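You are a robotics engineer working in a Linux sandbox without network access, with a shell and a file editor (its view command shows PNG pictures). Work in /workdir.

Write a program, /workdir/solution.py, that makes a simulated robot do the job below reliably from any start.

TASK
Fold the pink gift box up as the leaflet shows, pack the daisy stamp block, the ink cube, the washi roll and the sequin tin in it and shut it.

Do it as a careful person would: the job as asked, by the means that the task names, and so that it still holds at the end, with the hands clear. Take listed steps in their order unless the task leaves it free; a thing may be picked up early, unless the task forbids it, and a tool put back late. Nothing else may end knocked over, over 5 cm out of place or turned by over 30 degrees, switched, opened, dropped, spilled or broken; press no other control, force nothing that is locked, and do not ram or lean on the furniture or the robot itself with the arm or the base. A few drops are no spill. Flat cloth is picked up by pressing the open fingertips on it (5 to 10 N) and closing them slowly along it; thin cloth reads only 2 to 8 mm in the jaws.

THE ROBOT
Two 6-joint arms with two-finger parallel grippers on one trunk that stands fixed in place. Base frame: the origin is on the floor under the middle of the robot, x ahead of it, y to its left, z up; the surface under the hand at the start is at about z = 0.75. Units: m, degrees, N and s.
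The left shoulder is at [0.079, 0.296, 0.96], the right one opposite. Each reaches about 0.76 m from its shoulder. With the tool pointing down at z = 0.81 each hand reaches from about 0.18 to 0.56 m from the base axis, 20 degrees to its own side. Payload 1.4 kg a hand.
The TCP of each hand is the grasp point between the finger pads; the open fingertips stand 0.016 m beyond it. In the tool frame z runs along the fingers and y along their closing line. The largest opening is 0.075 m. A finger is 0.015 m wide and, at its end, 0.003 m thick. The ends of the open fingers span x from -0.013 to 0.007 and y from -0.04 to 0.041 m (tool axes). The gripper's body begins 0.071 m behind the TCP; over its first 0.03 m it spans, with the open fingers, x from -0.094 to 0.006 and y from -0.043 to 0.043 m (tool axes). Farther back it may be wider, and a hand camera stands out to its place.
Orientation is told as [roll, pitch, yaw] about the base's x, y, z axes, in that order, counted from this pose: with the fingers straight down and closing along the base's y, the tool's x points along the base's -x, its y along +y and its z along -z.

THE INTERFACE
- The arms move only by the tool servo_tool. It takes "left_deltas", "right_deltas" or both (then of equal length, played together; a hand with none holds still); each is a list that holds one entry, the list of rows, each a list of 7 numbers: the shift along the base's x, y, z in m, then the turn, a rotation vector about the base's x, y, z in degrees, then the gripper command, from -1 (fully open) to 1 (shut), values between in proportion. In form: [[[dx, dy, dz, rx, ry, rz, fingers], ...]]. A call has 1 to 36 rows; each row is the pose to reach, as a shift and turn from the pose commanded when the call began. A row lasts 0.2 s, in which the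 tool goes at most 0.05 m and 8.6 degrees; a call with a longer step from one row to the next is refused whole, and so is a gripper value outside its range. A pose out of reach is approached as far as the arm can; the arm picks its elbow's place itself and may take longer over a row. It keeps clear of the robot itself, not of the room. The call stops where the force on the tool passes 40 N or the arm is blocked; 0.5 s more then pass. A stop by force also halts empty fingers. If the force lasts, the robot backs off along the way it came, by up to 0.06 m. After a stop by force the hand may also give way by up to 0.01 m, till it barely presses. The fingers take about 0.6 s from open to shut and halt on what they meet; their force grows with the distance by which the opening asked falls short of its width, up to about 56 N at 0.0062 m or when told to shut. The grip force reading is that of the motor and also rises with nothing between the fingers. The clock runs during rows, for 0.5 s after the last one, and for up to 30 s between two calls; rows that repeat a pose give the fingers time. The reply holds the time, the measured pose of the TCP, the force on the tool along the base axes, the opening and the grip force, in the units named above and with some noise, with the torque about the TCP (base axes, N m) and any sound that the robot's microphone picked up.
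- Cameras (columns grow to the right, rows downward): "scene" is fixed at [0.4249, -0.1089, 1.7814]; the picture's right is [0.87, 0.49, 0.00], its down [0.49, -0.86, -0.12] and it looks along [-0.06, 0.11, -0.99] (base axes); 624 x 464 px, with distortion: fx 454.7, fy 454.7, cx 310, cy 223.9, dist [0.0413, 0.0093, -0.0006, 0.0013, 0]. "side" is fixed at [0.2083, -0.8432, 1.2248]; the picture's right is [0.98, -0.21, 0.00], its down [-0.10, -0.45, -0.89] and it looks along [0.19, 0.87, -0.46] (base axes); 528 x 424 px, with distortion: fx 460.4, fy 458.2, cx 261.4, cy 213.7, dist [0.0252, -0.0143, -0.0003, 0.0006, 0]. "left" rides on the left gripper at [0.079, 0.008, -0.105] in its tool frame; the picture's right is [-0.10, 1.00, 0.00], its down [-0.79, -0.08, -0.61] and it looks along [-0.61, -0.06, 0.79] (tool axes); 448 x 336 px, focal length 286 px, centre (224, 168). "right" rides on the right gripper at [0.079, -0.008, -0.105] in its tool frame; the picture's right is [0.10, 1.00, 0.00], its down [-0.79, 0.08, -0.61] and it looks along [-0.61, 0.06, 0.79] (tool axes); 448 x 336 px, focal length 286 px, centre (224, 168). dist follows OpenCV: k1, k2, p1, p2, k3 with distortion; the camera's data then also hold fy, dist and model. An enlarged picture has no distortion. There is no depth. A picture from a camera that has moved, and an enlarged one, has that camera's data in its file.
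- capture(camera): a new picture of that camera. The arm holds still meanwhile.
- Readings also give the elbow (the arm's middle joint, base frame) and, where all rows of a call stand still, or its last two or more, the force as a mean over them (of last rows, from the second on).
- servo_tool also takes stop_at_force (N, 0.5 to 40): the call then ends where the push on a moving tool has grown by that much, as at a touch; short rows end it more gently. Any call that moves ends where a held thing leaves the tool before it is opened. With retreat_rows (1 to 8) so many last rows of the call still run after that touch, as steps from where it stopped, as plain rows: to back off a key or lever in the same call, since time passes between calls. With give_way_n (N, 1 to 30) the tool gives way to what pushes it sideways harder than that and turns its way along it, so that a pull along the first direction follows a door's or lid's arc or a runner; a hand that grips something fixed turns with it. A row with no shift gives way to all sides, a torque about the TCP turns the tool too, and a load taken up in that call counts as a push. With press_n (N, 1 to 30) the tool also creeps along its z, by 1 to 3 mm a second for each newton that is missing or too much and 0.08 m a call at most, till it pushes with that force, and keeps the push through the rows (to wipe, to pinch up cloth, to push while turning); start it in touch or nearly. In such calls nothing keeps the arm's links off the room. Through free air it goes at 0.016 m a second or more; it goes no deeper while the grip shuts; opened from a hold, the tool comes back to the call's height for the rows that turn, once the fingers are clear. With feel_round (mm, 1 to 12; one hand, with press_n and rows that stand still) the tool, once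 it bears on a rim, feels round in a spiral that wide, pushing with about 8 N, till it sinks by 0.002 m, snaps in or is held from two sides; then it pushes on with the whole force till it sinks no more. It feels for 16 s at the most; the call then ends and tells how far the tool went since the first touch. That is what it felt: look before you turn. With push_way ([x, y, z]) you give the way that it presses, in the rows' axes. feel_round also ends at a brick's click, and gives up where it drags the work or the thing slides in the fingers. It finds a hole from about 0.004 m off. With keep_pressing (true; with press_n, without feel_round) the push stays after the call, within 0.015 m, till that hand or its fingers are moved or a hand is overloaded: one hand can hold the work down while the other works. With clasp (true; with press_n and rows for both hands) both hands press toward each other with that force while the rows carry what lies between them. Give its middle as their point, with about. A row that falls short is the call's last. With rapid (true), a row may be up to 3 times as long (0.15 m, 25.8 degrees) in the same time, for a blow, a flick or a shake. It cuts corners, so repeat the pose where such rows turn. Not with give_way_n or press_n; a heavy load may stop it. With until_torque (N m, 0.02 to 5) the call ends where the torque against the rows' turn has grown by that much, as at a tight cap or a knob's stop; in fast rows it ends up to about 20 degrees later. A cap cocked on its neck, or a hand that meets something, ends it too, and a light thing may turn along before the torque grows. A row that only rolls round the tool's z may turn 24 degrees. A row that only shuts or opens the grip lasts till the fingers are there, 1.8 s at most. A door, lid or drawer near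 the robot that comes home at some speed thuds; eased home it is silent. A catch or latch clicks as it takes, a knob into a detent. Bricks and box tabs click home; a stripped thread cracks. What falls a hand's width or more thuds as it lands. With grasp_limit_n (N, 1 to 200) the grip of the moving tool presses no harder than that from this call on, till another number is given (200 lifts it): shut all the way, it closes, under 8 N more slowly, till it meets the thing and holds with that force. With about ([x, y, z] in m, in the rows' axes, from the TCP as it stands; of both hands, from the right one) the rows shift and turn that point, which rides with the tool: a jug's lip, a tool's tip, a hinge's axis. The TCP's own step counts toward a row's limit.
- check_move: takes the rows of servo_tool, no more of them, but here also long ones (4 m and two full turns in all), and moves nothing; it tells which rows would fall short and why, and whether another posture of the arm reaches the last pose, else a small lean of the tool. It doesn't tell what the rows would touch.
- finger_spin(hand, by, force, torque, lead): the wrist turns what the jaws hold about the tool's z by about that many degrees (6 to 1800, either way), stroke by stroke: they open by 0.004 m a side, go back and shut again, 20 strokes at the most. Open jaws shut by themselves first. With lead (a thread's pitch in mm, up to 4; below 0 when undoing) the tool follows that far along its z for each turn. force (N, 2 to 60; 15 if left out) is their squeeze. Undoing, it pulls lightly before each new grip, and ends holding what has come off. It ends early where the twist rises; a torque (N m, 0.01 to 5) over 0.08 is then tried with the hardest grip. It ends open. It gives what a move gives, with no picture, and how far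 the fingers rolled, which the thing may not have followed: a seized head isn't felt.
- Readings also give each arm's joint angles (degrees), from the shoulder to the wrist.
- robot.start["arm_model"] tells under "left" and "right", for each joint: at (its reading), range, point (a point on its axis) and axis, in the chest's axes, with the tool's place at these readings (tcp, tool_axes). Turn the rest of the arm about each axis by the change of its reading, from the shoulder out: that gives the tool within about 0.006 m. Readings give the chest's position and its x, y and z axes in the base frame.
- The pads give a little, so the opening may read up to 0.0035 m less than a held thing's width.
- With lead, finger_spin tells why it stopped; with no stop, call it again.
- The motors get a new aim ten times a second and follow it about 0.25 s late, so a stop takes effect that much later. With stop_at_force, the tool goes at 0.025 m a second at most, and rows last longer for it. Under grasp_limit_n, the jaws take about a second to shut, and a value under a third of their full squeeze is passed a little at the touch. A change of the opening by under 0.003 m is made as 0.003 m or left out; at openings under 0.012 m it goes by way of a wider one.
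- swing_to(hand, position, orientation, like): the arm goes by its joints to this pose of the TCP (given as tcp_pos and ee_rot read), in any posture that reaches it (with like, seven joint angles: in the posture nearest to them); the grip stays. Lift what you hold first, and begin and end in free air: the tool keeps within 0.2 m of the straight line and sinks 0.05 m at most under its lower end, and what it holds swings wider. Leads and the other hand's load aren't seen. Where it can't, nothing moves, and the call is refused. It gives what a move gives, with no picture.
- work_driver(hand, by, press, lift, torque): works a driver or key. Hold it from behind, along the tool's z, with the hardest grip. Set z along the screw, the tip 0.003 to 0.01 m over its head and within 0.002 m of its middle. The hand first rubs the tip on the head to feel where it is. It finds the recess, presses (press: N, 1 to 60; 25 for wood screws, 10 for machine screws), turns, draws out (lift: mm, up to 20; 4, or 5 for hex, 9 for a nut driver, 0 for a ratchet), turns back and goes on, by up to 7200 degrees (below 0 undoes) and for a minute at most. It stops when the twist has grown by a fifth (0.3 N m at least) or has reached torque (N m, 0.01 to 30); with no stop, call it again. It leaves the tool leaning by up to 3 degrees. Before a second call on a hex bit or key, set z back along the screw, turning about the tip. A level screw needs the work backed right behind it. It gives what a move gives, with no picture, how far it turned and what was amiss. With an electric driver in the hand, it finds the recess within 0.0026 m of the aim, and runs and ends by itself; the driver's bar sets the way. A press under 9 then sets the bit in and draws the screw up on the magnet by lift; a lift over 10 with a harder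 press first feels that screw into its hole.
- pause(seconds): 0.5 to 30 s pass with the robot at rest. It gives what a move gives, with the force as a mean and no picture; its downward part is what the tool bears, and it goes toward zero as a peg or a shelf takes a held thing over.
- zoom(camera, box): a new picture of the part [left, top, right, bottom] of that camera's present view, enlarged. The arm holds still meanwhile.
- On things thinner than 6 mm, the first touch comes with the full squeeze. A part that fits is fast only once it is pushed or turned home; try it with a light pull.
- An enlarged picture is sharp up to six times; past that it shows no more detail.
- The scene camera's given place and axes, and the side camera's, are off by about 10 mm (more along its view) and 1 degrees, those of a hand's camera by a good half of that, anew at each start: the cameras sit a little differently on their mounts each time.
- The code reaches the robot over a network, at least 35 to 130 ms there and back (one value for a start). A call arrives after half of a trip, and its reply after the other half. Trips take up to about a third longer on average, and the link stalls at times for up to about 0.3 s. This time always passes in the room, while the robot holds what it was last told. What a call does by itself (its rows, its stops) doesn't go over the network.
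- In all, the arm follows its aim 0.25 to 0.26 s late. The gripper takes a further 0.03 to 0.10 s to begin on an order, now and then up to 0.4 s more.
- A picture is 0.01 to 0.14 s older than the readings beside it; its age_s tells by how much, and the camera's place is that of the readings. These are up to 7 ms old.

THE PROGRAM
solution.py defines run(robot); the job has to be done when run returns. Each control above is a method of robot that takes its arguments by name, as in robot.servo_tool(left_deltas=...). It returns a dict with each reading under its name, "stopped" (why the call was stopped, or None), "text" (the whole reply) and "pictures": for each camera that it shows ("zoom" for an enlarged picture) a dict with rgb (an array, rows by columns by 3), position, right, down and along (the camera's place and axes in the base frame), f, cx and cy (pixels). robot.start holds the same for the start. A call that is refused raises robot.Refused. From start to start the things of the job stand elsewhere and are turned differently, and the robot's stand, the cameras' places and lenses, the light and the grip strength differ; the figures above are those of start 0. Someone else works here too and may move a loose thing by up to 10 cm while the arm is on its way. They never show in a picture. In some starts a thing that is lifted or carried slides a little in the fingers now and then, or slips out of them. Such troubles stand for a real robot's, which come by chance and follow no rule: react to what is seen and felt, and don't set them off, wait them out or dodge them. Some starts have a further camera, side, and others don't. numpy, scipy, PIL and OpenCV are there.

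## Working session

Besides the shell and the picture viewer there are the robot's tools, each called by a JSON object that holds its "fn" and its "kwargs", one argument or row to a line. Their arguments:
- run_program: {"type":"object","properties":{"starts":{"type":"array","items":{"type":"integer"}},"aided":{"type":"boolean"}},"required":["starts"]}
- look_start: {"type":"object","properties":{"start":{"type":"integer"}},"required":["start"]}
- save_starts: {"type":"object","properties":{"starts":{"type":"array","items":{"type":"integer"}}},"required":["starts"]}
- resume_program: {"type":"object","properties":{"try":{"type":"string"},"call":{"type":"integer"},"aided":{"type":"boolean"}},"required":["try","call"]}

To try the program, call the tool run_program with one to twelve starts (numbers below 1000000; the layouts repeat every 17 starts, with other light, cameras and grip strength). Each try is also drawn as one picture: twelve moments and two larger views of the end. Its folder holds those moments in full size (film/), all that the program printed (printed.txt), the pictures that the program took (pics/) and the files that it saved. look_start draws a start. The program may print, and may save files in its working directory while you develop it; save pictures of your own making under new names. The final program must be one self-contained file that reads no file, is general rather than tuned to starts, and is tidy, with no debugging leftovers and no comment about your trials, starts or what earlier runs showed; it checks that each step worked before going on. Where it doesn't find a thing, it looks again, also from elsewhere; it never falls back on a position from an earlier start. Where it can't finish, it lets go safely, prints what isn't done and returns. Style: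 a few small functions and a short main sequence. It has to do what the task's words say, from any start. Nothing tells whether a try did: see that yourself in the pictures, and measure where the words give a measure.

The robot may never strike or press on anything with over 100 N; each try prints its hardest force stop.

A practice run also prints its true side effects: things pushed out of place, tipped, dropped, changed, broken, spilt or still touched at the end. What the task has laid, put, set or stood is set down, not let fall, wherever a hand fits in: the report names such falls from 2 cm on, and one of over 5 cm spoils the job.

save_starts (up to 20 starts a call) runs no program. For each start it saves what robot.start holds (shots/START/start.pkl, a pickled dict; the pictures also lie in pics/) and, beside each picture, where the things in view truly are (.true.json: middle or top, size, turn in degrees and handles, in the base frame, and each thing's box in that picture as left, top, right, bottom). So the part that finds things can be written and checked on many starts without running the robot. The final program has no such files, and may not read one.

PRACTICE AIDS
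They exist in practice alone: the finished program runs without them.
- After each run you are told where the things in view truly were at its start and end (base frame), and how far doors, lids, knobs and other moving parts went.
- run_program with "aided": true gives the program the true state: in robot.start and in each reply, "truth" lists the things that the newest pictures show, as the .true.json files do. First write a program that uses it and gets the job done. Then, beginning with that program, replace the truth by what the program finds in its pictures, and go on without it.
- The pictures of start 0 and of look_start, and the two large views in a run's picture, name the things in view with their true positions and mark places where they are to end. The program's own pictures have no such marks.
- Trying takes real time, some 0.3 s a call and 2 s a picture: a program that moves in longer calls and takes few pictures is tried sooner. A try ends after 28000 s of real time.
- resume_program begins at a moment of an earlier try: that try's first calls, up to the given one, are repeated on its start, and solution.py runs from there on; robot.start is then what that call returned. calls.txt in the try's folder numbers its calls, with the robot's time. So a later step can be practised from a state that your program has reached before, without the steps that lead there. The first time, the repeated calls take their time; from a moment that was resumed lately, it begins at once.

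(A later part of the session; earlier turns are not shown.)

{"fn": "run_program", "kwargs": {
  "starts": [63,73,74,75,76,77,78,79,80,81,85,88],
  "aided": true
}}

```text
start 63: the program ran to its end; ended at 1626 s after 700 calls; force stops 0; side effects: none; picture: runs/122_start63/film.png
truly, at the start (base frame, m): pink gift box middle [0.429, -0.187, 0.751], turned -170.0 degrees; daisy stamp block middle [0.428, 0.106, 0.768], turned 84.0 degrees; pink gift box inside top [0.429, -0.189, 0.753], turned -170.0 degrees; ink cube middle [0.442, 0.184, 0.768], turned 74.0 degrees; washi roll middle [0.517, 0.09, 0.768], turned -100.0 degrees; sequin tin middle [0.531, 0.169, 0.767], turned 90.0 degrees; pink gift box right front ear middle [0.291, -0.097, 0.751], turned to -0.0 degrees (shut 90.0, open 0.0); pink gift box right side middle [0.31, -0.208, 0.751], turned to 0.0 degrees (shut 90.0, open 0.0); pink gift box front wall middle [0.41, -0.078, 0.751], turned to -0.0 degrees (shut 90.0, open 0.0); pink gift box wall top middle [0.405, -0.051, 0.751], turned to -0.0 degrees (shut 90.0, open 0.0); pink gift box inner wall middle [0.401, -0.025, 0.751], turned to 0.0 degrees (shut 90.0, open 0.0); pink gift box right back ear middle [0.329, -0.316, 0.751], turned to 0.0 degrees (shut 90.0, open 0.0); pink gift box back wall middle [0.448, -0.296, 0.751], turned to -0.0 degrees (shut 90.0, open 0.0); pink gift box left front ear middle [0.528, -0.056, 0.751], turned to -0.0 degrees (shut 90.0, open 0.0); pink gift box left side middle [0.548, -0.166, 0.751], turned to 0.0 degrees (shut 90.0, open 0.0); pink gift box right lid wing middle [0.358, -0.422, 0.751], turned to 0.0 degrees (shut 90.0, open 0.0)
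truly, at the end (base frame, m): pink gift box middle [0.381, -0.151, 0.751], turned -179.0 degrees; daisy stamp block middle [0.342, -0.183, 0.763], turned 31.0 degrees; pink gift box inside top [0.381, -0.153, 0.753], turned -179.0 degrees; ink cube middle [0.422, -0.179, 0.763], turned 16.0 degrees; washi roll middle [0.342, -0.12, 0.763], turned -162.0 degrees; sequin tin middle [0.424, -0.125, 0.762], turned 18.0 degrees; pink gift box right back ear middle [0.312, -0.235, 0.776], turned to 89.4 degrees (shut 90.0, open 0.0); pink gift box back wall middle [0.382, -0.239, 0.776], turned to 87.5 degrees (shut 90.0, open 0.0); pink gift box left back ear middle [0.452, -0.233, 0.776], turned to 89.4 degrees (shut 90.0, open 0.0); pink gift box right lid wing middle [0.29, -0.157, 0.777], turned to 93.0 degrees (shut 90.0, open 0.0); pink gift box right side middle [0.284, -0.152, 0.776], turned to 89.6 degrees (shut 90.0, open 0.0); pink gift box lid middle [0.381, -0.158, 0.796], turned to 94.8 degrees (shut 90.0, open 0.0)
truly, parts that move: pink gift box right front ear turns from 90 (shut) to 0 (open) degrees: -0 at the start, -24.4 to 150.3 on the way, 89.6 at the end; pink gift box right side turns from 90 (shut) to 0 (open) degrees: 0 at the start, 0 to 144.8 on the way, 89.6 at the end; pink gift box front wall turns from 90 (shut) to 0 (open) degrees: -0 at the start, -0.1 to 90.9 on the way, 89.4 at the end; pink gift box wall top turns from 90 (shut) to 0 (open) degrees: -0 at the start, -0 to 98.5 on the way, 90.2 at the end; pink gift box inner wall turns from 90 (shut) to 0 (open) degrees: 0 at the start, -1.2 to 111 on the way, 88.9 at the end; pink gift box right back ear turns from 90 (shut) to 0 (open) degrees: 0 at the start, -24.3 to 149.3 on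 the way, 89.4 at the end; pink gift box back wall turns from 90 (shut) to 0 (open) degrees: -0 at the start, -0.4 to 90.5 on the way, 87.5 at the end; pink gift box left front ear turns from 90 (shut) to 0 (open) degrees: -0 at the start, -11.8 to 148.7 on the way, 89.6 at the end

start 73: the program ran to its end; ended at 1597 s after 669 calls; force stops 0; side effects: none; picture: runs/122_start73/film.png
truly, at the start (base frame, m): pink gift box middle [0.486, -0.207, 0.751], turned 171.0 degrees; daisy stamp block middle [0.509, 0.186, 0.768], turned 39.0 degrees; pink gift box inside top [0.486, -0.208, 0.753], turned 171.0 degrees; ink cube middle [0.574, 0.232, 0.768], turned 29.0 degrees; washi roll middle [0.561, 0.112, 0.768], turned -145.0 degrees; sequin tin middle [0.626, 0.159, 0.767], turned 45.0 degrees; pink gift box right side middle [0.367, -0.188, 0.751], turned to 0.0 degrees (shut 90.0, open 0.0); pink gift box right front ear middle [0.384, -0.077, 0.751], turned to -0.0 degrees (shut 90.0, open 0.0); pink gift box right back ear middle [0.35, -0.297, 0.751], turned to 0.0 degrees (shut 90.0, open 0.0); pink gift box front wall middle [0.503, -0.097, 0.751], turned to -0.0 degrees (shut 90.0, open 0.0); pink gift box wall top middle [0.507, -0.07, 0.751], turned to -0.0 degrees (shut 90.0, open 0.0); pink gift box inner wall middle [0.511, -0.043, 0.751], turned to 0.0 degrees (shut 90.0, open 0.0); pink gift box back wall middle [0.469, -0.316, 0.751], turned to -0.0 degrees (shut 90.0, open 0.0); pink gift box right lid wing middle [0.344, -0.407, 0.751], turned to 0.0 degrees (shut 90.0, open 0.0); pink gift box left side middle [0.605, -0.225, 0.751], turned to 0.0 degrees (shut 90.0, open 0.0); pink gift box left front ear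 middle [0.622, -0.113, 0.751], turned to -0.0 degrees (shut 90.0, open 0.0)
truly, at the end (base frame, m): pink gift box middle [0.386, -0.145, 0.751], turned -178.0 degrees; daisy stamp block middle [0.344, -0.179, 0.763], turned 2.0 degrees; pink gift box inside top [0.386, -0.147, 0.753], turned -178.0 degrees; ink cube middle [0.427, -0.173, 0.763], turned 32.0 degrees; washi roll middle [0.344, -0.117, 0.763], turned 158.0 degrees; sequin tin middle [0.423, -0.115, 0.762], turned -7.0 degrees; pink gift box right back ear middle [0.32, -0.231, 0.776], turned to 89.4 degrees (shut 90.0, open 0.0); pink gift box back wall middle [0.39, -0.233, 0.776], turned to 87.5 degrees (shut 90.0, open 0.0); pink gift box left back ear middle [0.459, -0.225, 0.775], turned to 89.4 degrees (shut 90.0, open 0.0); pink gift box right lid wing middle [0.295, -0.153, 0.777], turned to 92.7 degrees (shut 90.0, open 0.0); pink gift box right side middle [0.289, -0.149, 0.776], turned to 89.6 degrees (shut 90.0, open 0.0); pink gift box lid middle [0.386, -0.152, 0.796], turned to 94.8 degrees (shut 90.0, open 0.0)
truly, parts that move: pink gift box right side turns from 90 (shut) to 0 (open) degrees: 0 at the start, 0 to 144.9 on the way, 89.6 at the end; pink gift box right front ear turns from 90 (shut) to 0 (open) degrees: -0 at the start, -24.7 to 146 on the way, 89.6 at the end; pink gift box right back ear turns from 90 (shut) to 0 (open) degrees: 0 at the start, -24.7 to 152 on the way, 89.4 at the end; pink gift box front wall turns from 90 (shut) to 0 (open) degrees: -0 at the start, -0.1 to 90.7 on the way, 89.4 at the end; pink gift box wall top turns from 90 (shut) to 0 (open) degrees: -0 at the start, -0 to 98.5 on the way, 92.3 at the end; pink gift box inner wall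 turns from 90 (shut) to 0 (open) degrees: 0 at the start, 0 to 100.3 on the way, 86.8 at the end; pink gift box back wall turns from 90 (shut) to 0 (open) degrees: -0 at the start, -0.9 to 90.5 on the way, 87.5 at the end; pink gift box right lid wing turns from 90 (shut) to 0 (open) degrees: 0 at the start, 0 to 155.6 on the way, 92.7 at the end

start 74: the program ran to its end; ended at 1292 s after 602 calls; force stops 0; side effects: none; picture: runs/122_start74/film.png
truly, at the start (base frame, m): pink gift box middle [0.411, -0.119, 0.751], turned -171.0 degrees; daisy stamp block middle [0.35, 0.221, 0.768], turned 65.0 degrees; pink gift box inside top [0.411, -0.121, 0.753], turned -171.0 degrees; ink cube middle [0.389, 0.291, 0.768], turned 55.0 degrees; washi roll middle [0.428, 0.177, 0.768], turned -119.0 degrees; sequin tin middle [0.467, 0.247, 0.767], turned 71.0 degrees; pink gift box right front ear middle [0.274, -0.027, 0.751], turned to -0.0 degrees (shut 90.0, open 0.0); pink gift box right side middle [0.292, -0.138, 0.751], turned to 0.0 degrees (shut 90.0, open 0.0); order board middle [0.409, 0.234, 0.754], turned 61.0 degrees; pink gift box front wall middle [0.394, -0.009, 0.751], turned to -0.0 degrees (shut 90.0, open 0.0); pink gift box wall top middle [0.389, 0.018, 0.751], turned to -0.0 degrees (shut 90.0, open 0.0); pink gift box right back ear middle [0.309, -0.247, 0.751], turned to 0.0 degrees (shut 90.0, open 0.0); pink gift box inner wall middle [0.385, 0.044, 0.751], turned to 0.0 degrees (shut 90.0, open 0.0); pink gift box back wall middle [0.428, -0.228, 0.751], turned to -0.0 degrees (shut 90.0, open 0.0); pink gift box left front ear middle [0.512, 0.011, 0.751], turned to -0.0 degrees (shut 90.0, open 0.0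); pink gift box left side middle [0.53, -0.1, 0.751], turned to 0.0 degrees (shut 90.0, open 0.0)
truly, at the end (base frame, m): pink gift box middle [0.38, -0.228, 0.752], turned 170.0 degrees; daisy stamp block middle [0.35, 0.221, 0.768], turned 65.0 degrees; pink gift box inside top [0.379, -0.23, 0.753], turned 170.0 degrees; ink cube middle [0.389, 0.291, 0.768], turned 55.0 degrees; washi roll middle [0.428, 0.177, 0.768], turned -119.0 degrees; sequin tin middle [0.467, 0.247, 0.767], turned 71.0 degrees; pink gift box lid flap middle [0.323, -0.54, 0.752], turned to 0.0 degrees (shut 90.0, open 0.0); pink gift box right lid wing middle [0.232, -0.424, 0.752], turned to 0.0 degrees (shut 90.0, open 0.0); pink gift box lid middle [0.341, -0.441, 0.752], turned to -0.0 degrees (shut 90.0, open 0.0); pink gift box right back ear middle [0.296, -0.298, 0.776], turned to 89.3 degrees (shut 90.0, open 0.0); pink gift box left lid wing middle [0.449, -0.464, 0.752], turned to 0.0 degrees (shut 90.0, open 0.0); pink gift box back wall middle [0.36, -0.337, 0.752], turned to 0.0 degrees (shut 90.0, open 0.0); pink gift box left back ear middle [0.433, -0.324, 0.776], turned to 86.4 degrees (shut 90.0, open 0.0); pink gift box right side middle [0.284, -0.211, 0.776], turned to 89.0 degrees (shut 90.0, open 0.0); order board middle [0.409, 0.234, 0.754], turned 61.0 degrees; pink gift box left side middle [0.475, -0.245, 0.776], turned to 89.0 degrees (shut 90.0, open 0.0)
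truly, parts that move: pink gift box right front ear turns from 90 (shut) to 0 (open) degrees: -0 at the start, -26.7 to 149.3 on the way, 89.6 at the end; pink gift box right side turns from 90 (shut) to 0 (open) degrees: 0 at the start, 0 to 145.7 on the way, 89 at the end; pink gift box front wall turns from 90 (shut) to 0 (open) degrees: -0 at the start, -0.1 to 90.6 on the way, 89.4 at the end; pink gift box wall top turns from 90 (shut) to 0 (open) degrees: -0 at the start, -0 to 98.3 on the way, 84.2 at the end; pink gift box right back ear turns from 90 (shut) to 0 (open) degrees: 0 at the start, -26.7 to 150.6 on the way, 89.3 at the end; pink gift box inner wall turns from 90 (shut) to 0 (open) degrees: 0 at the start, -1.2 to 109.7 on the way, 94.9 at the end; pink gift box back wall turns from 90 (shut) to 0 (open) degrees: -0 at the start, -0.4 to 0.1 on the way, 0 at the end; pink gift box left front ear turns from 90 (shut) to 0 (open) degrees: -0 at the start, -13.5 to 149.5 on the way, 89.6 at the end

start 75: the program ran to its end; ended at 1481 s after 634 calls; force stops 0; side effects: none; picture: runs/122_start75/film.png
truly, at the start (base frame, m): pink gift box middle [0.435, -0.116, 0.751], turned 172.0 degrees; daisy stamp block middle [0.45, 0.257, 0.768], turned -80.0 degrees; pink gift box inside top [0.435, -0.117, 0.753], turned 172.0 degrees; ink cube middle [0.459, 0.177, 0.768], turned -90.0 degrees; washi roll middle [0.36, 0.246, 0.768], turned 96.0 degrees; sequin tin middle [0.369, 0.167, 0.767], turned -74.0 degrees; pink gift box right side middle [0.315, -0.098, 0.751], turned to 0.0 degrees (shut 90.0, open 0.0); pink gift box right front ear middle [0.332, 0.013, 0.751], turned to -0.0 degrees (shut 90.0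, open 0.0); order board middle [0.409, 0.212, 0.754], turned -84.0 degrees; pink gift box right back ear middle [0.299, -0.207, 0.751], turned to 0.0 degrees (shut 90.0, open 0.0); pink gift box front wall middle [0.451, -0.006, 0.751], turned to -0.0 degrees (shut 90.0, open 0.0); pink gift box wall top middle [0.455, 0.021, 0.751], turned to -0.0 degrees (shut 90.0, open 0.0); pink gift box inner wall middle [0.459, 0.048, 0.751], turned to 0.0 degrees (shut 90.0, open 0.0); pink gift box back wall middle [0.419, -0.225, 0.751], turned to -0.0 degrees (shut 90.0, open 0.0); pink gift box right lid wing middle [0.293, -0.316, 0.751], turned to 0.0 degrees (shut 90.0, open 0.0); pink gift box left side middle [0.554, -0.133, 0.751], turned to 0.0 degrees (shut 90.0, open 0.0)
truly, at the end (base frame, m): pink gift box middle [0.375, -0.143, 0.751], turned -177.0 degrees; daisy stamp block middle [0.338, -0.174, 0.763], turned -177.0 degrees; pink gift box inside top [0.375, -0.145, 0.753], turned -177.0 degrees; ink cube middle [0.418, -0.163, 0.763], turned -161.0 degrees; washi roll middle [0.336, -0.112, 0.763], turned 26.0 degrees; sequin tin middle [0.416, -0.103, 0.762], turned -126.0 degrees; pink gift box right back ear middle [0.31, -0.23, 0.776], turned to 89.4 degrees (shut 90.0, open 0.0); pink gift box back wall middle [0.38, -0.23, 0.776], turned to 87.7 degrees (shut 90.0, open 0.0); order board middle [0.412, 0.205, 0.754], turned -85.0 degrees; pink gift box left back ear middle [0.449, -0.222, 0.776], turned to 89.4 degrees (shut 90.0, open 0.0); pink gift box right lid wing middle [0.284, -0.153, 0.777], turned to 92.0 degrees (shut 90.0, open 0.0); pink gift box right side middle [0.278, -0.149, 0.776], turned to 89.6 degrees (shut 90.0, open 0.0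)
truly, parts that move: pink gift box right side turns from 90 (shut) to 0 (open) degrees: 0 at the start, 0 to 143.3 on the way, 89.6 at the end; pink gift box right front ear turns from 90 (shut) to 0 (open) degrees: -0 at the start, -20.4 to 150.8 on the way, 89.6 at the end; pink gift box right back ear turns from 90 (shut) to 0 (open) degrees: 0 at the start, -20.4 to 151 on the way, 89.4 at the end; pink gift box front wall turns from 90 (shut) to 0 (open) degrees: -0 at the start, -0.1 to 90.9 on the way, 89.4 at the end; pink gift box wall top turns from 90 (shut) to 0 (open) degrees: -0 at the start, -0 to 98.4 on the way, 92 at the end; pink gift box inner wall turns from 90 (shut) to 0 (open) degrees: 0 at the start, 0 to 105.7 on the way, 87.2 at the end; pink gift box back wall turns from 90 (shut) to 0 (open) degrees: -0 at the start, -0.1 to 90.5 on the way, 87.7 at the end; pink gift box right lid wing turns from 90 (shut) to 0 (open) degrees: 0 at the start, 0 to 154.4 on the way, 92 at the end

start 76: the program ran to its end; ended at 1897 s after 819 calls; force stops 0; side effects: none; picture: runs/122_start76/film.png
truly, at the start (base frame, m): pink gift box middle [0.367, -0.228, 0.751], turned 179.0 degrees; daisy stamp block middle [0.442, 0.105, 0.768], turned -127.0 degrees; pink gift box inside top [0.367, -0.23, 0.753], turned 179.0 degrees; ink cube middle [0.39, 0.044, 0.768], turned -137.0 degrees; washi roll middle [0.374, 0.164, 0.768], turned 49.0 degrees; sequin tin middle [0.322, 0.103, 0.767], turned -121.0 degrees; pink gift box right front ear middle [0.249, -0.113, 0.751], turned to -0.0 degrees (shut 90.0, open 0.0); order board middle [0.382, 0.104, 0.754], turned -131.0 degrees; pink gift box front wall middle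 [0.37, -0.117, 0.751], turned to -0.0 degrees (shut 90.0, open 0.0); pink gift box wall top middle [0.37, -0.09, 0.751], turned to -0.0 degrees (shut 90.0, open 0.0); pink gift box right side middle [0.247, -0.225, 0.751], turned to 0.0 degrees (shut 90.0, open 0.0); pink gift box inner wall middle [0.371, -0.063, 0.751], turned to 0.0 degrees (shut 90.0, open 0.0); pink gift box left front ear middle [0.49, -0.118, 0.751], turned to -0.0 degrees (shut 90.0, open 0.0); pink gift box right back ear middle [0.245, -0.336, 0.751], turned to 0.0 degrees (shut 90.0, open 0.0); pink gift box back wall middle [0.365, -0.339, 0.751], turned to -0.0 degrees (shut 90.0, open 0.0); pink gift box left side middle [0.488, -0.231, 0.751], turned to 0.0 degrees (shut 90.0, open 0.0)
truly, at the end (base frame, m): pink gift box middle [0.384, -0.135, 0.751], turned -179.0 degrees; daisy stamp block middle [0.347, -0.167, 0.763], turned -179.0 degrees; pink gift box inside top [0.384, -0.137, 0.753], turned -179.0 degrees; ink cube middle [0.422, -0.163, 0.763], turned -149.0 degrees; washi roll middle [0.346, -0.104, 0.763], turned -9.0 degrees; sequin tin middle [0.424, -0.105, 0.762], turned -156.0 degrees; pink gift box right back ear middle [0.316, -0.221, 0.776], turned to 89.4 degrees (shut 90.0, open 0.0); pink gift box back wall middle [0.386, -0.223, 0.776], turned to 87.5 degrees (shut 90.0, open 0.0); pink gift box left back ear middle [0.456, -0.217, 0.776], turned to 89.4 degrees (shut 90.0, open 0.0); pink gift box right lid wing middle [0.293, -0.142, 0.777], turned to 91.7 degrees (shut 90.0, open 0.0); pink gift box right side middle [0.287, -0.138, 0.776], turned to 89.6 degrees (shut 90.0, open 0.0); gift box leaflet middle [0.624, -0.327, 0.883], turned -88.0 degrees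; pink gift box lid middle [0.384, -0.143, 0.796], turned to 94.8 degrees (shut 90.0, open 0.0)
truly, parts that move: pink gift box right front ear turns from 90 (shut) to 0 (open) degrees: -0 at the start, -20.6 to 149.5 on the way, 89.6 at the end; pink gift box front wall turns from 90 (shut) to 0 (open) degrees: -0 at the start, -0.1 to 90.8 on the way, 89.4 at the end; pink gift box wall top turns from 90 (shut) to 0 (open) degrees: -0 at the start, -0 to 98.4 on the way, 90.5 at the end; pink gift box right side turns from 90 (shut) to 0 (open) degrees: 0 at the start, 0 to 143.4 on the way, 89.6 at the end; pink gift box inner wall turns from 90 (shut) to 0 (open) degrees: 0 at the start, -0.2 to 109.6 on the way, 88.6 at the end; pink gift box left front ear turns from 90 (shut) to 0 (open) degrees: -0 at the start, -17.5 to 149.1 on the way, 89.6 at the end; pink gift box right back ear turns from 90 (shut) to 0 (open) degrees: 0 at the start, -20.5 to 155.4 on the way, 89.4 at the end; pink gift box back wall turns from 90 (shut) to 0 (open) degrees: -0 at the start, -0.4 to 90.6 on the way, 87.5 at the end

start 77: the program ran to its end; ended at 1488 s after 658 calls; force stops 0; side effects: none; picture: runs/122_start77/film.png
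truly, at the start (base frame, m): pink gift box middle [0.398, -0.153, 0.751], turned -177.0 degrees; daisy stamp block middle [0.499, 0.195, 0.768], turned -88.0 degrees; pink gift box inside top [0.398, -0.155, 0.753], turned -177.0 degrees; ink cube middle [0.497, 0.115, 0.768], turned -98.0 degrees; washi roll middle [0.409, 0.198, 0.768], turned 88.0 degrees; sequin tin middle [0.407, 0.118, 0.767], turned -82.0 degrees; pink gift box right side middle [0.278, -0.16, 0.751], turned to 0.0 degrees (shut 90.0, open 0.0); pink gift box right front ear middle [0.272, -0.047, 0.751], turned to -0.0 degrees (shut 90.0, open 0.0); pink gift box front wall middle [0.392, -0.043, 0.751], turned to -0.0 degrees (shut 90.0, open 0.0); pink gift box wall top middle [0.391, -0.015, 0.751], turned to -0.0 degrees (shut 90.0, open 0.0); pink gift box inner wall middle [0.389, 0.012, 0.751], turned to 0.0 degrees (shut 90.0, open 0.0); pink gift box right back ear middle [0.284, -0.27, 0.751], turned to 0.0 degrees (shut 90.0, open 0.0); pink gift box back wall middle [0.404, -0.264, 0.751], turned to -0.0 degrees (shut 90.0, open 0.0); pink gift box left side middle [0.519, -0.147, 0.751], turned to 0.0 degrees (shut 90.0, open 0.0); pink gift box left front ear middle [0.513, -0.035, 0.751], turned to -0.0 degrees (shut 90.0, open 0.0); pink gift box left back ear middle [0.524, -0.257, 0.751], turned to 0.0 degrees (shut 90.0, open 0.0)
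truly, at the end (base frame, m): pink gift box middle [0.387, -0.152, 0.751], turned -179.0 degrees; daisy stamp block middle [0.346, -0.186, 0.763], turned -178.0 degrees; pink gift box inside top [0.387, -0.154, 0.753], turned -179.0 degrees; ink cube middle [0.425, -0.179, 0.763], turned -149.0 degrees; washi roll middle [0.346, -0.125, 0.763], turned 28.0 degrees; sequin tin middle [0.425, -0.123, 0.762], turned -117.0 degrees; pink gift box right back ear middle [0.319, -0.237, 0.776], turned to 89.4 degrees (shut 90.0, open 0.0); pink gift box back wall middle [0.389, -0.24, 0.776], turned to 87.5 degrees (shut 90.0, open 0.0); pink gift box left back ear middle [0.458, -0.234, 0.775], turned to 89.4 degrees (shut 90.0, open 0.0); pink gift box right lid wing middle [0.296, -0.159, 0.777], turned to 93.8 degrees (shut 90.0, open 0.0); pink gift box right side middle [0.29, -0.154, 0.776], turned to 89.7 degrees (shut 90.0, open 0.0); pink gift box lid middle [0.387, -0.159, 0.796], turned to 94.8 degrees (shut 90.0, open 0.0)
truly, parts that move: pink gift box right side turns from 90 (shut) to 0 (open) degrees: 0 at the start, 0 to 144.5 on the way, 89.7 at the end; pink gift box right front ear turns from 90 (shut) to 0 (open) degrees: -0 at the start, -23.6 to 151.3 on the way, 89.6 at the end; pink gift box front wall turns from 90 (shut) to 0 (open) degrees: -0 at the start, -0.1 to 90.8 on the way, 89.4 at the end; pink gift box wall top turns from 90 (shut) to 0 (open) degrees: -0 at the start, -0 to 98.3 on the way, 84.6 at the end; pink gift box inner wall turns from 90 (shut) to 0 (open) degrees: 0 at the start, 0 to 112.3 on the way, 94.5 at the end; pink gift box right back ear turns from 90 (shut) to 0 (open) degrees: 0 at the start, -23.6 to 149.1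 on the way, 89.4 at the end; pink gift box back wall turns from 90 (shut) to 0 (open) degrees: -0 at the start, -0.2 to 90.5 on the way, 87.5 at the end; pink gift box left side turns from 90 (shut) to 0 (open) degrees: 0 at the start, 0 to 141.4 on the way, 90.3 at the end

start 78: the program ran to its end; ended at 1512 s after 660 calls; force stops 1, the hardest at 40 N; side effects: none; picture: runs/122_start78/film.png
truly, at the start (base frame, m): pink gift box middle [0.477, -0.131, 0.751], turned 176.0 degrees; daisy stamp block middle [0.346, 0.18, 0.768], turned 109.0 degrees; pink gift box inside top [0.477, -0.133, 0.753], turned 176.0 degrees; ink cube middle [0.326, 0.258, 0.768], turned 99.0 degrees; washi roll middle [0.433, 0.203, 0.768], turned -75.0 degrees; sequin tin middle [0.413, 0.281, 0.767], turned 115.0 degrees; order board middle [0.38, 0.231, 0.754], turned 105.0 degrees; pink gift box right front ear middle [0.365, -0.011, 0.751], turned to -0.0 degrees (shut 90.0, open 0.0); pink gift box right side middle [0.357, -0.123, 0.751], turned to 0.0 degrees (shut 90.0, open 0.0); pink gift box right back ear middle [0.349, -0.233, 0.751], turned to 0.0 degrees (shut 90.0, open 0.0); pink gift box front wall middle [0.485, -0.021, 0.751], turned to -0.0 degrees (shut 90.0, open 0.0); pink gift box wall top middle [0.487, 0.006, 0.751], turned to -0.0 degrees (shut 90.0, open 0.0); pink gift box inner wall middle [0.489, 0.033, 0.751], turned to 0.0 degrees (shut 90.0, open 0.0); pink gift box back wall middle [0.469, -0.242, 0.751], turned to -0.0 degrees (shut 90.0, open 0.0); pink gift box right lid wing middle [0.351, -0.342, 0.751], turned to 0.0 degrees (shut 90.0, open 0.0); pink gift box left front ear middle [0.605, -0.028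, 0.751], turned to -0.0 degrees (shut 90.0, open 0.0)
truly, at the end (base frame, m): pink gift box middle [0.369, -0.145, 0.751], turned -177.0 degrees; daisy stamp block middle [0.336, -0.17, 0.763], turned 93.0 degrees; pink gift box inside top [0.369, -0.146, 0.753], turned -177.0 degrees; ink cube middle [0.415, -0.156, 0.763], turned 3.0 degrees; washi roll middle [0.332, -0.102, 0.763], turned -143.0 degrees; sequin tin middle [0.411, -0.092, 0.762], turned 37.0 degrees; pink gift box right back ear middle [0.304, -0.232, 0.776], turned to 89.4 degrees (shut 90.0, open 0.0); order board middle [0.382, 0.23, 0.754], turned 105.0 degrees; pink gift box back wall middle [0.374, -0.232, 0.776], turned to 87.5 degrees (shut 90.0, open 0.0); pink gift box left back ear middle [0.443, -0.224, 0.776], turned to 89.4 degrees (shut 90.0, open 0.0); pink gift box right lid wing middle [0.279, -0.154, 0.777], turned to 93.9 degrees (shut 90.0, open 0.0)
truly, parts that move: pink gift box right front ear turns from 90 (shut) to 0 (open) degrees: -0 at the start, -19.9 to 148.5 on the way, 89.6 at the end; pink gift box right side turns from 90 (shut) to 0 (open) degrees: 0 at the start, 0 to 143.1 on the way, 89.6 at the end; pink gift box right back ear turns from 90 (shut) to 0 (open) degrees: 0 at the start, -19.9 to 152.3 on the way, 89.4 at the end; pink gift box front wall turns from 90 (shut) to 0 (open) degrees: -0 at the start, -0.1 to 90.9 on the way, 89.4 at the end; pink gift box wall top turns from 90 (shut) to 0 (open) degrees: -0 at the start, -0 to 98.3 on the way, 89 at the end; pink gift box inner wall turns from 90 (shut) to 0 (open) degrees: 0 at the start, 0 to 112.7 on the way, 90.1 at the end; pink gift box back wall turns from 90 (shut) to 0 (open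) degrees: -0 at the start, -0.2 to 90.5 on the way, 87.5 at the end; pink gift box right lid wing turns from 90 (shut) to 0 (open) degrees: 0 at the start, 0 to 157.3 on the way, 93.9 at the end

start 79: the program ran to its end; ended at 1790 s after 784 calls; force stops 1, the hardest at 40 N; side effects: none; picture: runs/122_start79/film.png
truly, at the start (base frame, m): pink gift box middle [0.488, -0.3, 0.751], turned 168.0 degrees; daisy stamp block middle [0.515, 0.005, 0.768], turned 150.0 degrees; pink gift box inside top [0.488, -0.302, 0.753], turned 168.0 degrees; ink cube middle [0.449, 0.05, 0.768], turned 140.0 degrees; washi roll middle [0.565, 0.08, 0.768], turned -34.0 degrees; sequin tin middle [0.499, 0.125, 0.767], turned 156.0 degrees; pink gift box right side middle [0.37, -0.276, 0.751], turned to 0.0 degrees (shut 90.0, open 0.0); pink gift box right front ear middle [0.392, -0.165, 0.751], turned to -0.0 degrees (shut 90.0, open 0.0); pink gift box right back ear middle [0.348, -0.384, 0.751], turned to 0.0 degrees (shut 90.0, open 0.0); pink gift box front wall middle [0.51, -0.191, 0.751], turned to -0.0 degrees (shut 90.0, open 0.0); pink gift box wall top middle [0.516, -0.165, 0.751], turned to -0.0 degrees (shut 90.0, open 0.0); pink gift box inner wall middle [0.521, -0.138, 0.751], turned to 0.0 degrees (shut 90.0, open 0.0); pink gift box back wall middle [0.466, -0.408, 0.751], turned to -0.0 degrees (shut 90.0, open 0.0); pink gift box right lid wing middle [0.335, -0.493, 0.751], turned to 0.0 degrees (shut 90.0, open 0.0); pink gift box left side middle [0.606, -0.324, 0.751], turned to 0.0 degrees (shut 90.0, open 0.0); pink gift box left front ear middle [0.629, -0.214, 0.751], turned to -0.0 degrees (shut 90.0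, open 0.0)
truly, at the end (base frame, m): pink gift box middle [0.394, -0.135, 0.751], turned -179.0 degrees; daisy stamp block middle [0.356, -0.167, 0.763], turned 106.0 degrees; pink gift box inside top [0.394, -0.137, 0.753], turned -179.0 degrees; ink cube middle [0.437, -0.162, 0.763], turned 106.0 degrees; washi roll middle [0.357, -0.104, 0.763], turned -81.0 degrees; sequin tin middle [0.435, -0.108, 0.762], turned 127.0 degrees; pink gift box right back ear middle [0.325, -0.22, 0.776], turned to 89.4 degrees (shut 90.0, open 0.0); pink gift box back wall middle [0.395, -0.223, 0.776], turned to 87.5 degrees (shut 90.0, open 0.0); pink gift box left back ear middle [0.465, -0.217, 0.776], turned to 89.4 degrees (shut 90.0, open 0.0); pink gift box right lid wing middle [0.303, -0.141, 0.777], turned to 93.5 degrees (shut 90.0, open 0.0); pink gift box right side middle [0.297, -0.137, 0.776], turned to 89.6 degrees (shut 90.0, open 0.0); pink gift box lid middle [0.394, -0.142, 0.796], turned to 94.8 degrees (shut 90.0, open 0.0)
truly, parts that move: pink gift box right side turns from 90 (shut) to 0 (open) degrees: 0 at the start, 0 to 141 on the way, 89.6 at the end; pink gift box right front ear turns from 90 (shut) to 0 (open) degrees: -0 at the start, -13.5 to 147.3 on the way, 89.6 at the end; pink gift box right back ear turns from 90 (shut) to 0 (open) degrees: 0 at the start, -13.5 to 153.2 on the way, 89.4 at the end; pink gift box front wall turns from 90 (shut) to 0 (open) degrees: -0 at the start, -0.1 to 91.4 on the way, 89.4 at the end; pink gift box wall top turns from 90 (shut) to 0 (open) degrees: -0 at the start, -0 to 96.6 on the way, 90.8 at the end; pink gift box inner wall turns from 90 (shut) to 0 (open) degrees: 0 at the start,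 -1.4 to 109.3 on the way, 88.4 at the end; pink gift box back wall turns from 90 (shut) to 0 (open) degrees: -0 at the start, -0.3 to 90.5 on the way, 87.5 at the end; pink gift box right lid wing turns from 90 (shut) to 0 (open) degrees: 0 at the start, 0 to 156.8 on the way, 93.5 at the end

start 80: the program ran to its end; ended at 1434 s after 612 calls; force stops 0; side effects: none; picture: runs/122_start80/film.png
truly, at the start (base frame, m): pink gift box middle [0.429, -0.187, 0.751], turned -170.0 degrees; daisy stamp block middle [0.428, 0.106, 0.768], turned 84.0 degrees; pink gift box inside top [0.429, -0.189, 0.753], turned -170.0 degrees; ink cube middle [0.442, 0.184, 0.768], turned 74.0 degrees; washi roll middle [0.517, 0.09, 0.768], turned -100.0 degrees; sequin tin middle [0.531, 0.169, 0.767], turned 90.0 degrees; pink gift box right front ear middle [0.291, -0.097, 0.751], turned to -0.0 degrees (shut 90.0, open 0.0); pink gift box right side middle [0.31, -0.208, 0.751], turned to 0.0 degrees (shut 90.0, open 0.0); pink gift box front wall middle [0.41, -0.078, 0.751], turned to -0.0 degrees (shut 90.0, open 0.0); pink gift box wall top middle [0.405, -0.051, 0.751], turned to -0.0 degrees (shut 90.0, open 0.0); pink gift box inner wall middle [0.401, -0.024, 0.751], turned to 0.0 degrees (shut 90.0, open 0.0); pink gift box right back ear middle [0.33, -0.316, 0.751], turned to 0.0 degrees (shut 90.0, open 0.0); pink gift box left front ear middle [0.528, -0.055, 0.751], turned to -0.0 degrees (shut 90.0, open 0.0); pink gift box back wall middle [0.448, -0.296, 0.751], turned to -0.0 degrees (shut 90.0, open 0.0); pink gift box left side middle [0.548, -0.166, 0.751], turned to 0.0 degrees (shut 90.0, open 0.0); order board middle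 [0.48, 0.137, 0.754], turned 80.0 degrees
truly, at the end (base frame, m): pink gift box middle [0.386, -0.142, 0.751], turned 180.0 degrees; daisy stamp block middle [0.346, -0.174, 0.763], turned 15.0 degrees; pink gift box inside top [0.386, -0.144, 0.753], turned 180.0 degrees; ink cube middle [0.427, -0.169, 0.763], turned 15.0 degrees; washi roll middle [0.344, -0.11, 0.763], turned -161.0 degrees; sequin tin middle [0.425, -0.114, 0.762], turned 58.0 degrees; pink gift box right back ear middle [0.316, -0.226, 0.776], turned to 89.4 degrees (shut 90.0, open 0.0); pink gift box back wall middle [0.386, -0.23, 0.776], turned to 87.5 degrees (shut 90.0, open 0.0); pink gift box left back ear middle [0.455, -0.226, 0.775], turned to 89.4 degrees (shut 90.0, open 0.0); pink gift box right lid wing middle [0.295, -0.147, 0.777], turned to 93.5 degrees (shut 90.0, open 0.0); pink gift box right side middle [0.289, -0.142, 0.776], turned to 89.7 degrees (shut 90.0, open 0.0); pink gift box lid middle [0.386, -0.15, 0.796], turned to 94.8 degrees (shut 90.0, open 0.0)
truly, parts that move: pink gift box right front ear turns from 90 (shut) to 0 (open) degrees: -0 at the start, -22.5 to 151.5 on the way, 89.6 at the end; pink gift box right side turns from 90 (shut) to 0 (open) degrees: 0 at the start, 0 to 144.1 on the way, 89.7 at the end; pink gift box front wall turns from 90 (shut) to 0 (open) degrees: -0 at the start, -0.1 to 90.9 on the way, 89.4 at the end; pink gift box wall top turns from 90 (shut) to 0 (open) degrees: -0 at the start, -0 to 98.4 on the way, 94.3 at the end; pink gift box inner wall turns from 90 (shut) to 0 (open) degrees: 0 at the start, -1.3 to 109.1 on the way, 84.9 at the end; pink gift box right back ear turns from 90 (shut) to 0 (open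) degrees: 0 at the start, -22.4 to 151.7 on the way, 89.4 at the end; pink gift box left front ear turns from 90 (shut) to 0 (open) degrees: -0 at the start, -16.8 to 149 on the way, 89.6 at the end; pink gift box back wall turns from 90 (shut) to 0 (open) degrees: -0 at the start, -0.6 to 90.5 on the way, 87.5 at the end

start 81: the program ran to its end; ended at 1585 s after 687 calls; force stops 0; side effects: none; picture: runs/122_start81/film.png
truly, at the start (base frame, m): pink gift box middle [0.449, -0.085, 0.751], turned 168.0 degrees; daisy stamp block middle [0.365, 0.349, 0.768], turned -26.0 degrees; pink gift box inside top [0.448, -0.086, 0.753], turned 168.0 degrees; ink cube middle [0.434, 0.309, 0.768], turned -36.0 degrees; washi roll middle [0.32, 0.272, 0.768], turned 150.0 degrees; sequin tin middle [0.389, 0.231, 0.767], turned -20.0 degrees; pink gift box right side middle [0.331, -0.059, 0.751], turned to 0.0 degrees (shut 90.0, open 0.0); pink gift box right front ear middle [0.355, 0.05, 0.751], turned to -0.0 degrees (shut 90.0, open 0.0); pink gift box right back ear middle [0.308, -0.167, 0.751], turned to 0.0 degrees (shut 90.0, open 0.0); order board middle [0.377, 0.29, 0.754], turned -30.0 degrees; pink gift box front wall middle [0.472, 0.023, 0.751], turned to -0.0 degrees (shut 90.0, open 0.0); pink gift box wall top middle [0.478, 0.05, 0.751], turned to -0.0 degrees (shut 90.0, open 0.0); pink gift box back wall middle [0.425, -0.193, 0.751], turned to -0.0 degrees (shut 90.0, open 0.0); pink gift box inner wall middle [0.484, 0.077, 0.751], turned to -0.0 degrees (shut 90.0, open 0.0); pink gift box right lid wing middle [0.294, -0.276, 0.751], turned to 0.0 degrees (shut 90.0, open 0.0); pink gift box lid middle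 [0.403, -0.296, 0.751], turned to 0.0 degrees (shut 90.0, open 0.0)
truly, at the end (base frame, m): pink gift box middle [0.372, -0.145, 0.751], turned 180.0 degrees; daisy stamp block middle [0.335, -0.179, 0.763], turned -90.0 degrees; pink gift box inside top [0.372, -0.147, 0.753], turned 180.0 degrees; ink cube middle [0.414, -0.17, 0.763], turned -74.0 degrees; washi roll middle [0.337, -0.108, 0.763], turned 74.0 degrees; sequin tin middle [0.412, -0.111, 0.762], turned -70.0 degrees; order board middle [0.379, 0.29, 0.754], turned -30.0 degrees; pink gift box right back ear middle [0.302, -0.228, 0.776], turned to 89.4 degrees (shut 90.0, open 0.0); pink gift box back wall middle [0.372, -0.233, 0.776], turned to 87.5 degrees (shut 90.0, open 0.0); pink gift box left back ear middle [0.441, -0.229, 0.776], turned to 89.4 degrees (shut 90.0, open 0.0); pink gift box right lid wing middle [0.281, -0.15, 0.777], turned to 92.6 degrees (shut 90.0, open 0.0)
truly, parts that move: pink gift box right side turns from 90 (shut) to 0 (open) degrees: 0 at the start, 0 to 146.5 on the way, 89.6 at the end; pink gift box right front ear turns from 90 (shut) to 0 (open) degrees: -0 at the start, -27.9 to 147.9 on the way, 89.6 at the end; pink gift box right back ear turns from 90 (shut) to 0 (open) degrees: 0 at the start, -27.9 to 151.7 on the way, 89.4 at the end; pink gift box front wall turns from 90 (shut) to 0 (open) degrees: -0 at the start, -0.1 to 90.7 on the way, 89.4 at the end; pink gift box wall top turns from 90 (shut) to 0 (open) degrees: -0 at the start, -0 to 97.4 on the way, 93 at the end; pink gift box back wall turns from 90 (shut) to 0 (open) degrees: -0 at the start, -0.4 to 90.5 on the way, 87.5 at the end; pink gift box inner wall turns from 90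 (shut) to 0 (open) degrees: -0 at the start, -0.6 to 109.5 on the way, 86.2 at the end; pink gift box right lid wing turns from 90 (shut) to 0 (open) degrees: 0 at the start, 0 to 155.4 on the way, 92.6 at the end

start 85: the program ran to its end; ended at 1682 s after 710 calls; force stops 0; side effects: none; picture: runs/122_start85/film.png
truly, at the start (base frame, m): pink gift box middle [0.388, -0.09, 0.751], turned 160.0 degrees; daisy stamp block middle [0.505, 0.271, 0.768], turned -105.0 degrees; pink gift box inside top [0.387, -0.091, 0.753], turned 160.0 degrees; ink cube middle [0.478, 0.195, 0.768], turned -115.0 degrees; washi roll middle [0.42, 0.301, 0.768], turned 71.0 degrees; sequin tin middle [0.393, 0.225, 0.767], turned -99.0 degrees; pink gift box right side middle [0.275, -0.047, 0.751], turned to 0.0 degrees (shut 90.0, open 0.0); pink gift box right front ear middle [0.314, 0.058, 0.751], turned to -0.0 degrees (shut 90.0, open 0.0); order board middle [0.449, 0.248, 0.754], turned -109.0 degrees; pink gift box right back ear middle [0.236, -0.151, 0.751], turned to 0.0 degrees (shut 90.0, open 0.0); pink gift box front wall middle [0.426, 0.014, 0.751], turned to -0.0 degrees (shut 90.0, open 0.0); pink gift box wall top middle [0.436, 0.04, 0.751], turned to -0.0 degrees (shut 90.0, open 0.0); pink gift box back wall middle [0.349, -0.193, 0.751], turned to -0.0 degrees (shut 90.0, open 0.0); pink gift box inner wall middle [0.445, 0.065, 0.751], turned to 0.0 degrees (shut 90.0, open 0.0); pink gift box right lid wing middle [0.207, -0.257, 0.751], turned to 0.0 degrees (shut 90.0, open 0.0); pink gift box left side middle [0.501, -0.132, 0.751], turned to 0.0 degrees (shut 90.0, open 0.0)
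truly, at the end (base frame, m): pink gift box middle [0.387, -0.154, 0.751], turned -180.0 degrees; daisy stamp block middle [0.344, -0.188, 0.763], turned -163.0 degrees; pink gift box inside top [0.387, -0.155, 0.753], turned -180.0 degrees; ink cube middle [0.424, -0.182, 0.763], turned -162.0 degrees; washi roll middle [0.345, -0.124, 0.763], turned -13.0 degrees; sequin tin middle [0.422, -0.126, 0.762], turned -139.0 degrees; pink gift box right back ear middle [0.318, -0.238, 0.776], turned to 89.4 degrees (shut 90.0, open 0.0); pink gift box back wall middle [0.388, -0.241, 0.776], turned to 87.9 degrees (shut 90.0, open 0.0); order board middle [0.45, 0.248, 0.754], turned -109.0 degrees; pink gift box left back ear middle [0.457, -0.237, 0.775], turned to 89.5 degrees (shut 90.0, open 0.0); pink gift box right lid wing middle [0.296, -0.159, 0.777], turned to 92.7 degrees (shut 90.0, open 0.0); pink gift box right side middle [0.29, -0.155, 0.776], turned to 89.6 degrees (shut 90.0, open 0.0); pink gift box lid middle [0.387, -0.16, 0.796], turned to 94.4 degrees (shut 90.0, open 0.0)
truly, parts that move: pink gift box right side turns from 90 (shut) to 0 (open) degrees: 0 at the start, 0 to 143.7 on the way, 89.6 at the end; pink gift box right front ear turns from 90 (shut) to 0 (open) degrees: -0 at the start, -21.3 to 151.3 on the way, 89.6 at the end; pink gift box right back ear turns from 90 (shut) to 0 (open) degrees: 0 at the start, -21.3 to 149.9 on the way, 89.4 at the end; pink gift box front wall turns from 90 (shut) to 0 (open) degrees: -0 at the start, -0.1 to 90.9 on the way, 89.4 at the end; pink gift box wall top turns from 90 (shut) to 0 (open) degrees: -0 at the start, -0 to 98.2 on the way, 91.4 at the end; pink gift box back wall turns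 from 90 (shut) to 0 (open) degrees: -0 at the start, -0.4 to 90.5 on the way, 87.9 at the end; pink gift box inner wall turns from 90 (shut) to 0 (open) degrees: 0 at the start, 0 to 108.8 on the way, 87.7 at the end; pink gift box right lid wing turns from 90 (shut) to 0 (open) degrees: 0 at the start, 0 to 155.6 on the way, 92.7 at the end

start 88: the program ran to its end; ended at 1693 s after 700 calls; force stops 1, the hardest at 40 N; side effects: none; picture: runs/122_start88/film.png
truly, at the start (base frame, m): pink gift box middle [0.552, -0.21, 0.751], turned 159.0 degrees; daisy stamp block middle [0.492, 0.154, 0.768], turned -45.0 degrees; pink gift box inside top [0.551, -0.211, 0.753], turned 159.0 degrees; ink cube middle [0.544, 0.093, 0.768], turned -55.0 degrees; washi roll middle [0.424, 0.095, 0.768], turned 131.0 degrees; sequin tin middle [0.476, 0.034, 0.767], turned -39.0 degrees; pink gift box right side middle [0.439, -0.167, 0.751], turned to 0.0 degrees (shut 90.0, open 0.0); pink gift box right back ear middle [0.4, -0.27, 0.751], turned to 0.0 degrees (shut 90.0, open 0.0); pink gift box right front ear middle [0.48, -0.062, 0.751], turned to -0.0 degrees (shut 90.0, open 0.0); pink gift box right lid wing middle [0.37, -0.375, 0.751], turned to 0.0 degrees (shut 90.0, open 0.0); pink gift box back wall middle [0.513, -0.313, 0.751], turned to -0.0 degrees (shut 90.0, open 0.0); pink gift box front wall middle [0.592, -0.106, 0.751], turned to -0.0 degrees (shut 90.0, open 0.0); order board middle [0.484, 0.094, 0.754], turned -49.0 degrees; pink gift box wall top middle [0.601, -0.081, 0.751], turned to -0.0 degrees (shut 90.0, open 0.0); pink gift box lid middle [0.475, -0.412, 0.751], turned to 0.0 degrees (shut 90.0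, open 0.0); pink gift box inner wall middle [0.611, -0.056, 0.751], turned to 0.0 degrees (shut 90.0, open 0.0)
truly, at the end (base frame, m): pink gift box middle [0.416, -0.142, 0.751], turned -179.0 degrees; daisy stamp block middle [0.381, -0.181, 0.763], turned -58.0 degrees; pink gift box inside top [0.416, -0.143, 0.753], turned -179.0 degrees; ink cube middle [0.456, -0.172, 0.763], turned -59.0 degrees; washi roll middle [0.379, -0.125, 0.763], turned 76.0 degrees; sequin tin middle [0.46, -0.117, 0.762], turned -74.0 degrees; pink gift box right back ear middle [0.348, -0.226, 0.776], turned to 89.4 degrees (shut 90.0, open 0.0); pink gift box back wall middle [0.418, -0.229, 0.776], turned to 87.5 degrees (shut 90.0, open 0.0); pink gift box right lid wing middle [0.326, -0.148, 0.777], turned to 93.4 degrees (shut 90.0, open 0.0); pink gift box left back ear middle [0.487, -0.224, 0.775], turned to 89.5 degrees (shut 90.0, open 0.0); pink gift box right side middle [0.32, -0.143, 0.776], turned to 89.7 degrees (shut 90.0, open 0.0); pink gift box lid middle [0.416, -0.149, 0.796], turned to 94.8 degrees (shut 90.0, open 0.0)
truly, parts that move: pink gift box right side turns from 90 (shut) to 0 (open) degrees: 0 at the start, 0 to 144.7 on the way, 89.7 at the end; pink gift box right back ear turns from 90 (shut) to 0 (open) degrees: 0 at the start, -24 to 149.3 on the way, 89.4 at the end; pink gift box right front ear turns from 90 (shut) to 0 (open) degrees: -0 at the start, -24 to 150.7 on the way, 89.6 at the end; pink gift box right lid wing turns from 90 (shut) to 0 (open) degrees: 0 at the start, 0 to 156.8 on the way, 93.4 at the end; pink gift box back wall turns from 90 (shut) to 0 (open) degrees: -0 at the start, -0.3 to 90.5 on the way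, 87.5 at the end; pink gift box front wall turns from 90 (shut) to 0 (open) degrees: -0 at the start, -0.1 to 90.7 on the way, 89.4 at the end; pink gift box wall top turns from 90 (shut) to 0 (open) degrees: -0 at the start, -0 to 97.8 on the way, 92.7 at the end; pink gift box lid turns from 90 (shut) to 0 (open) degrees: 0 at the start, -0.6 to 94.8 on the way, 94.8 at the end
```

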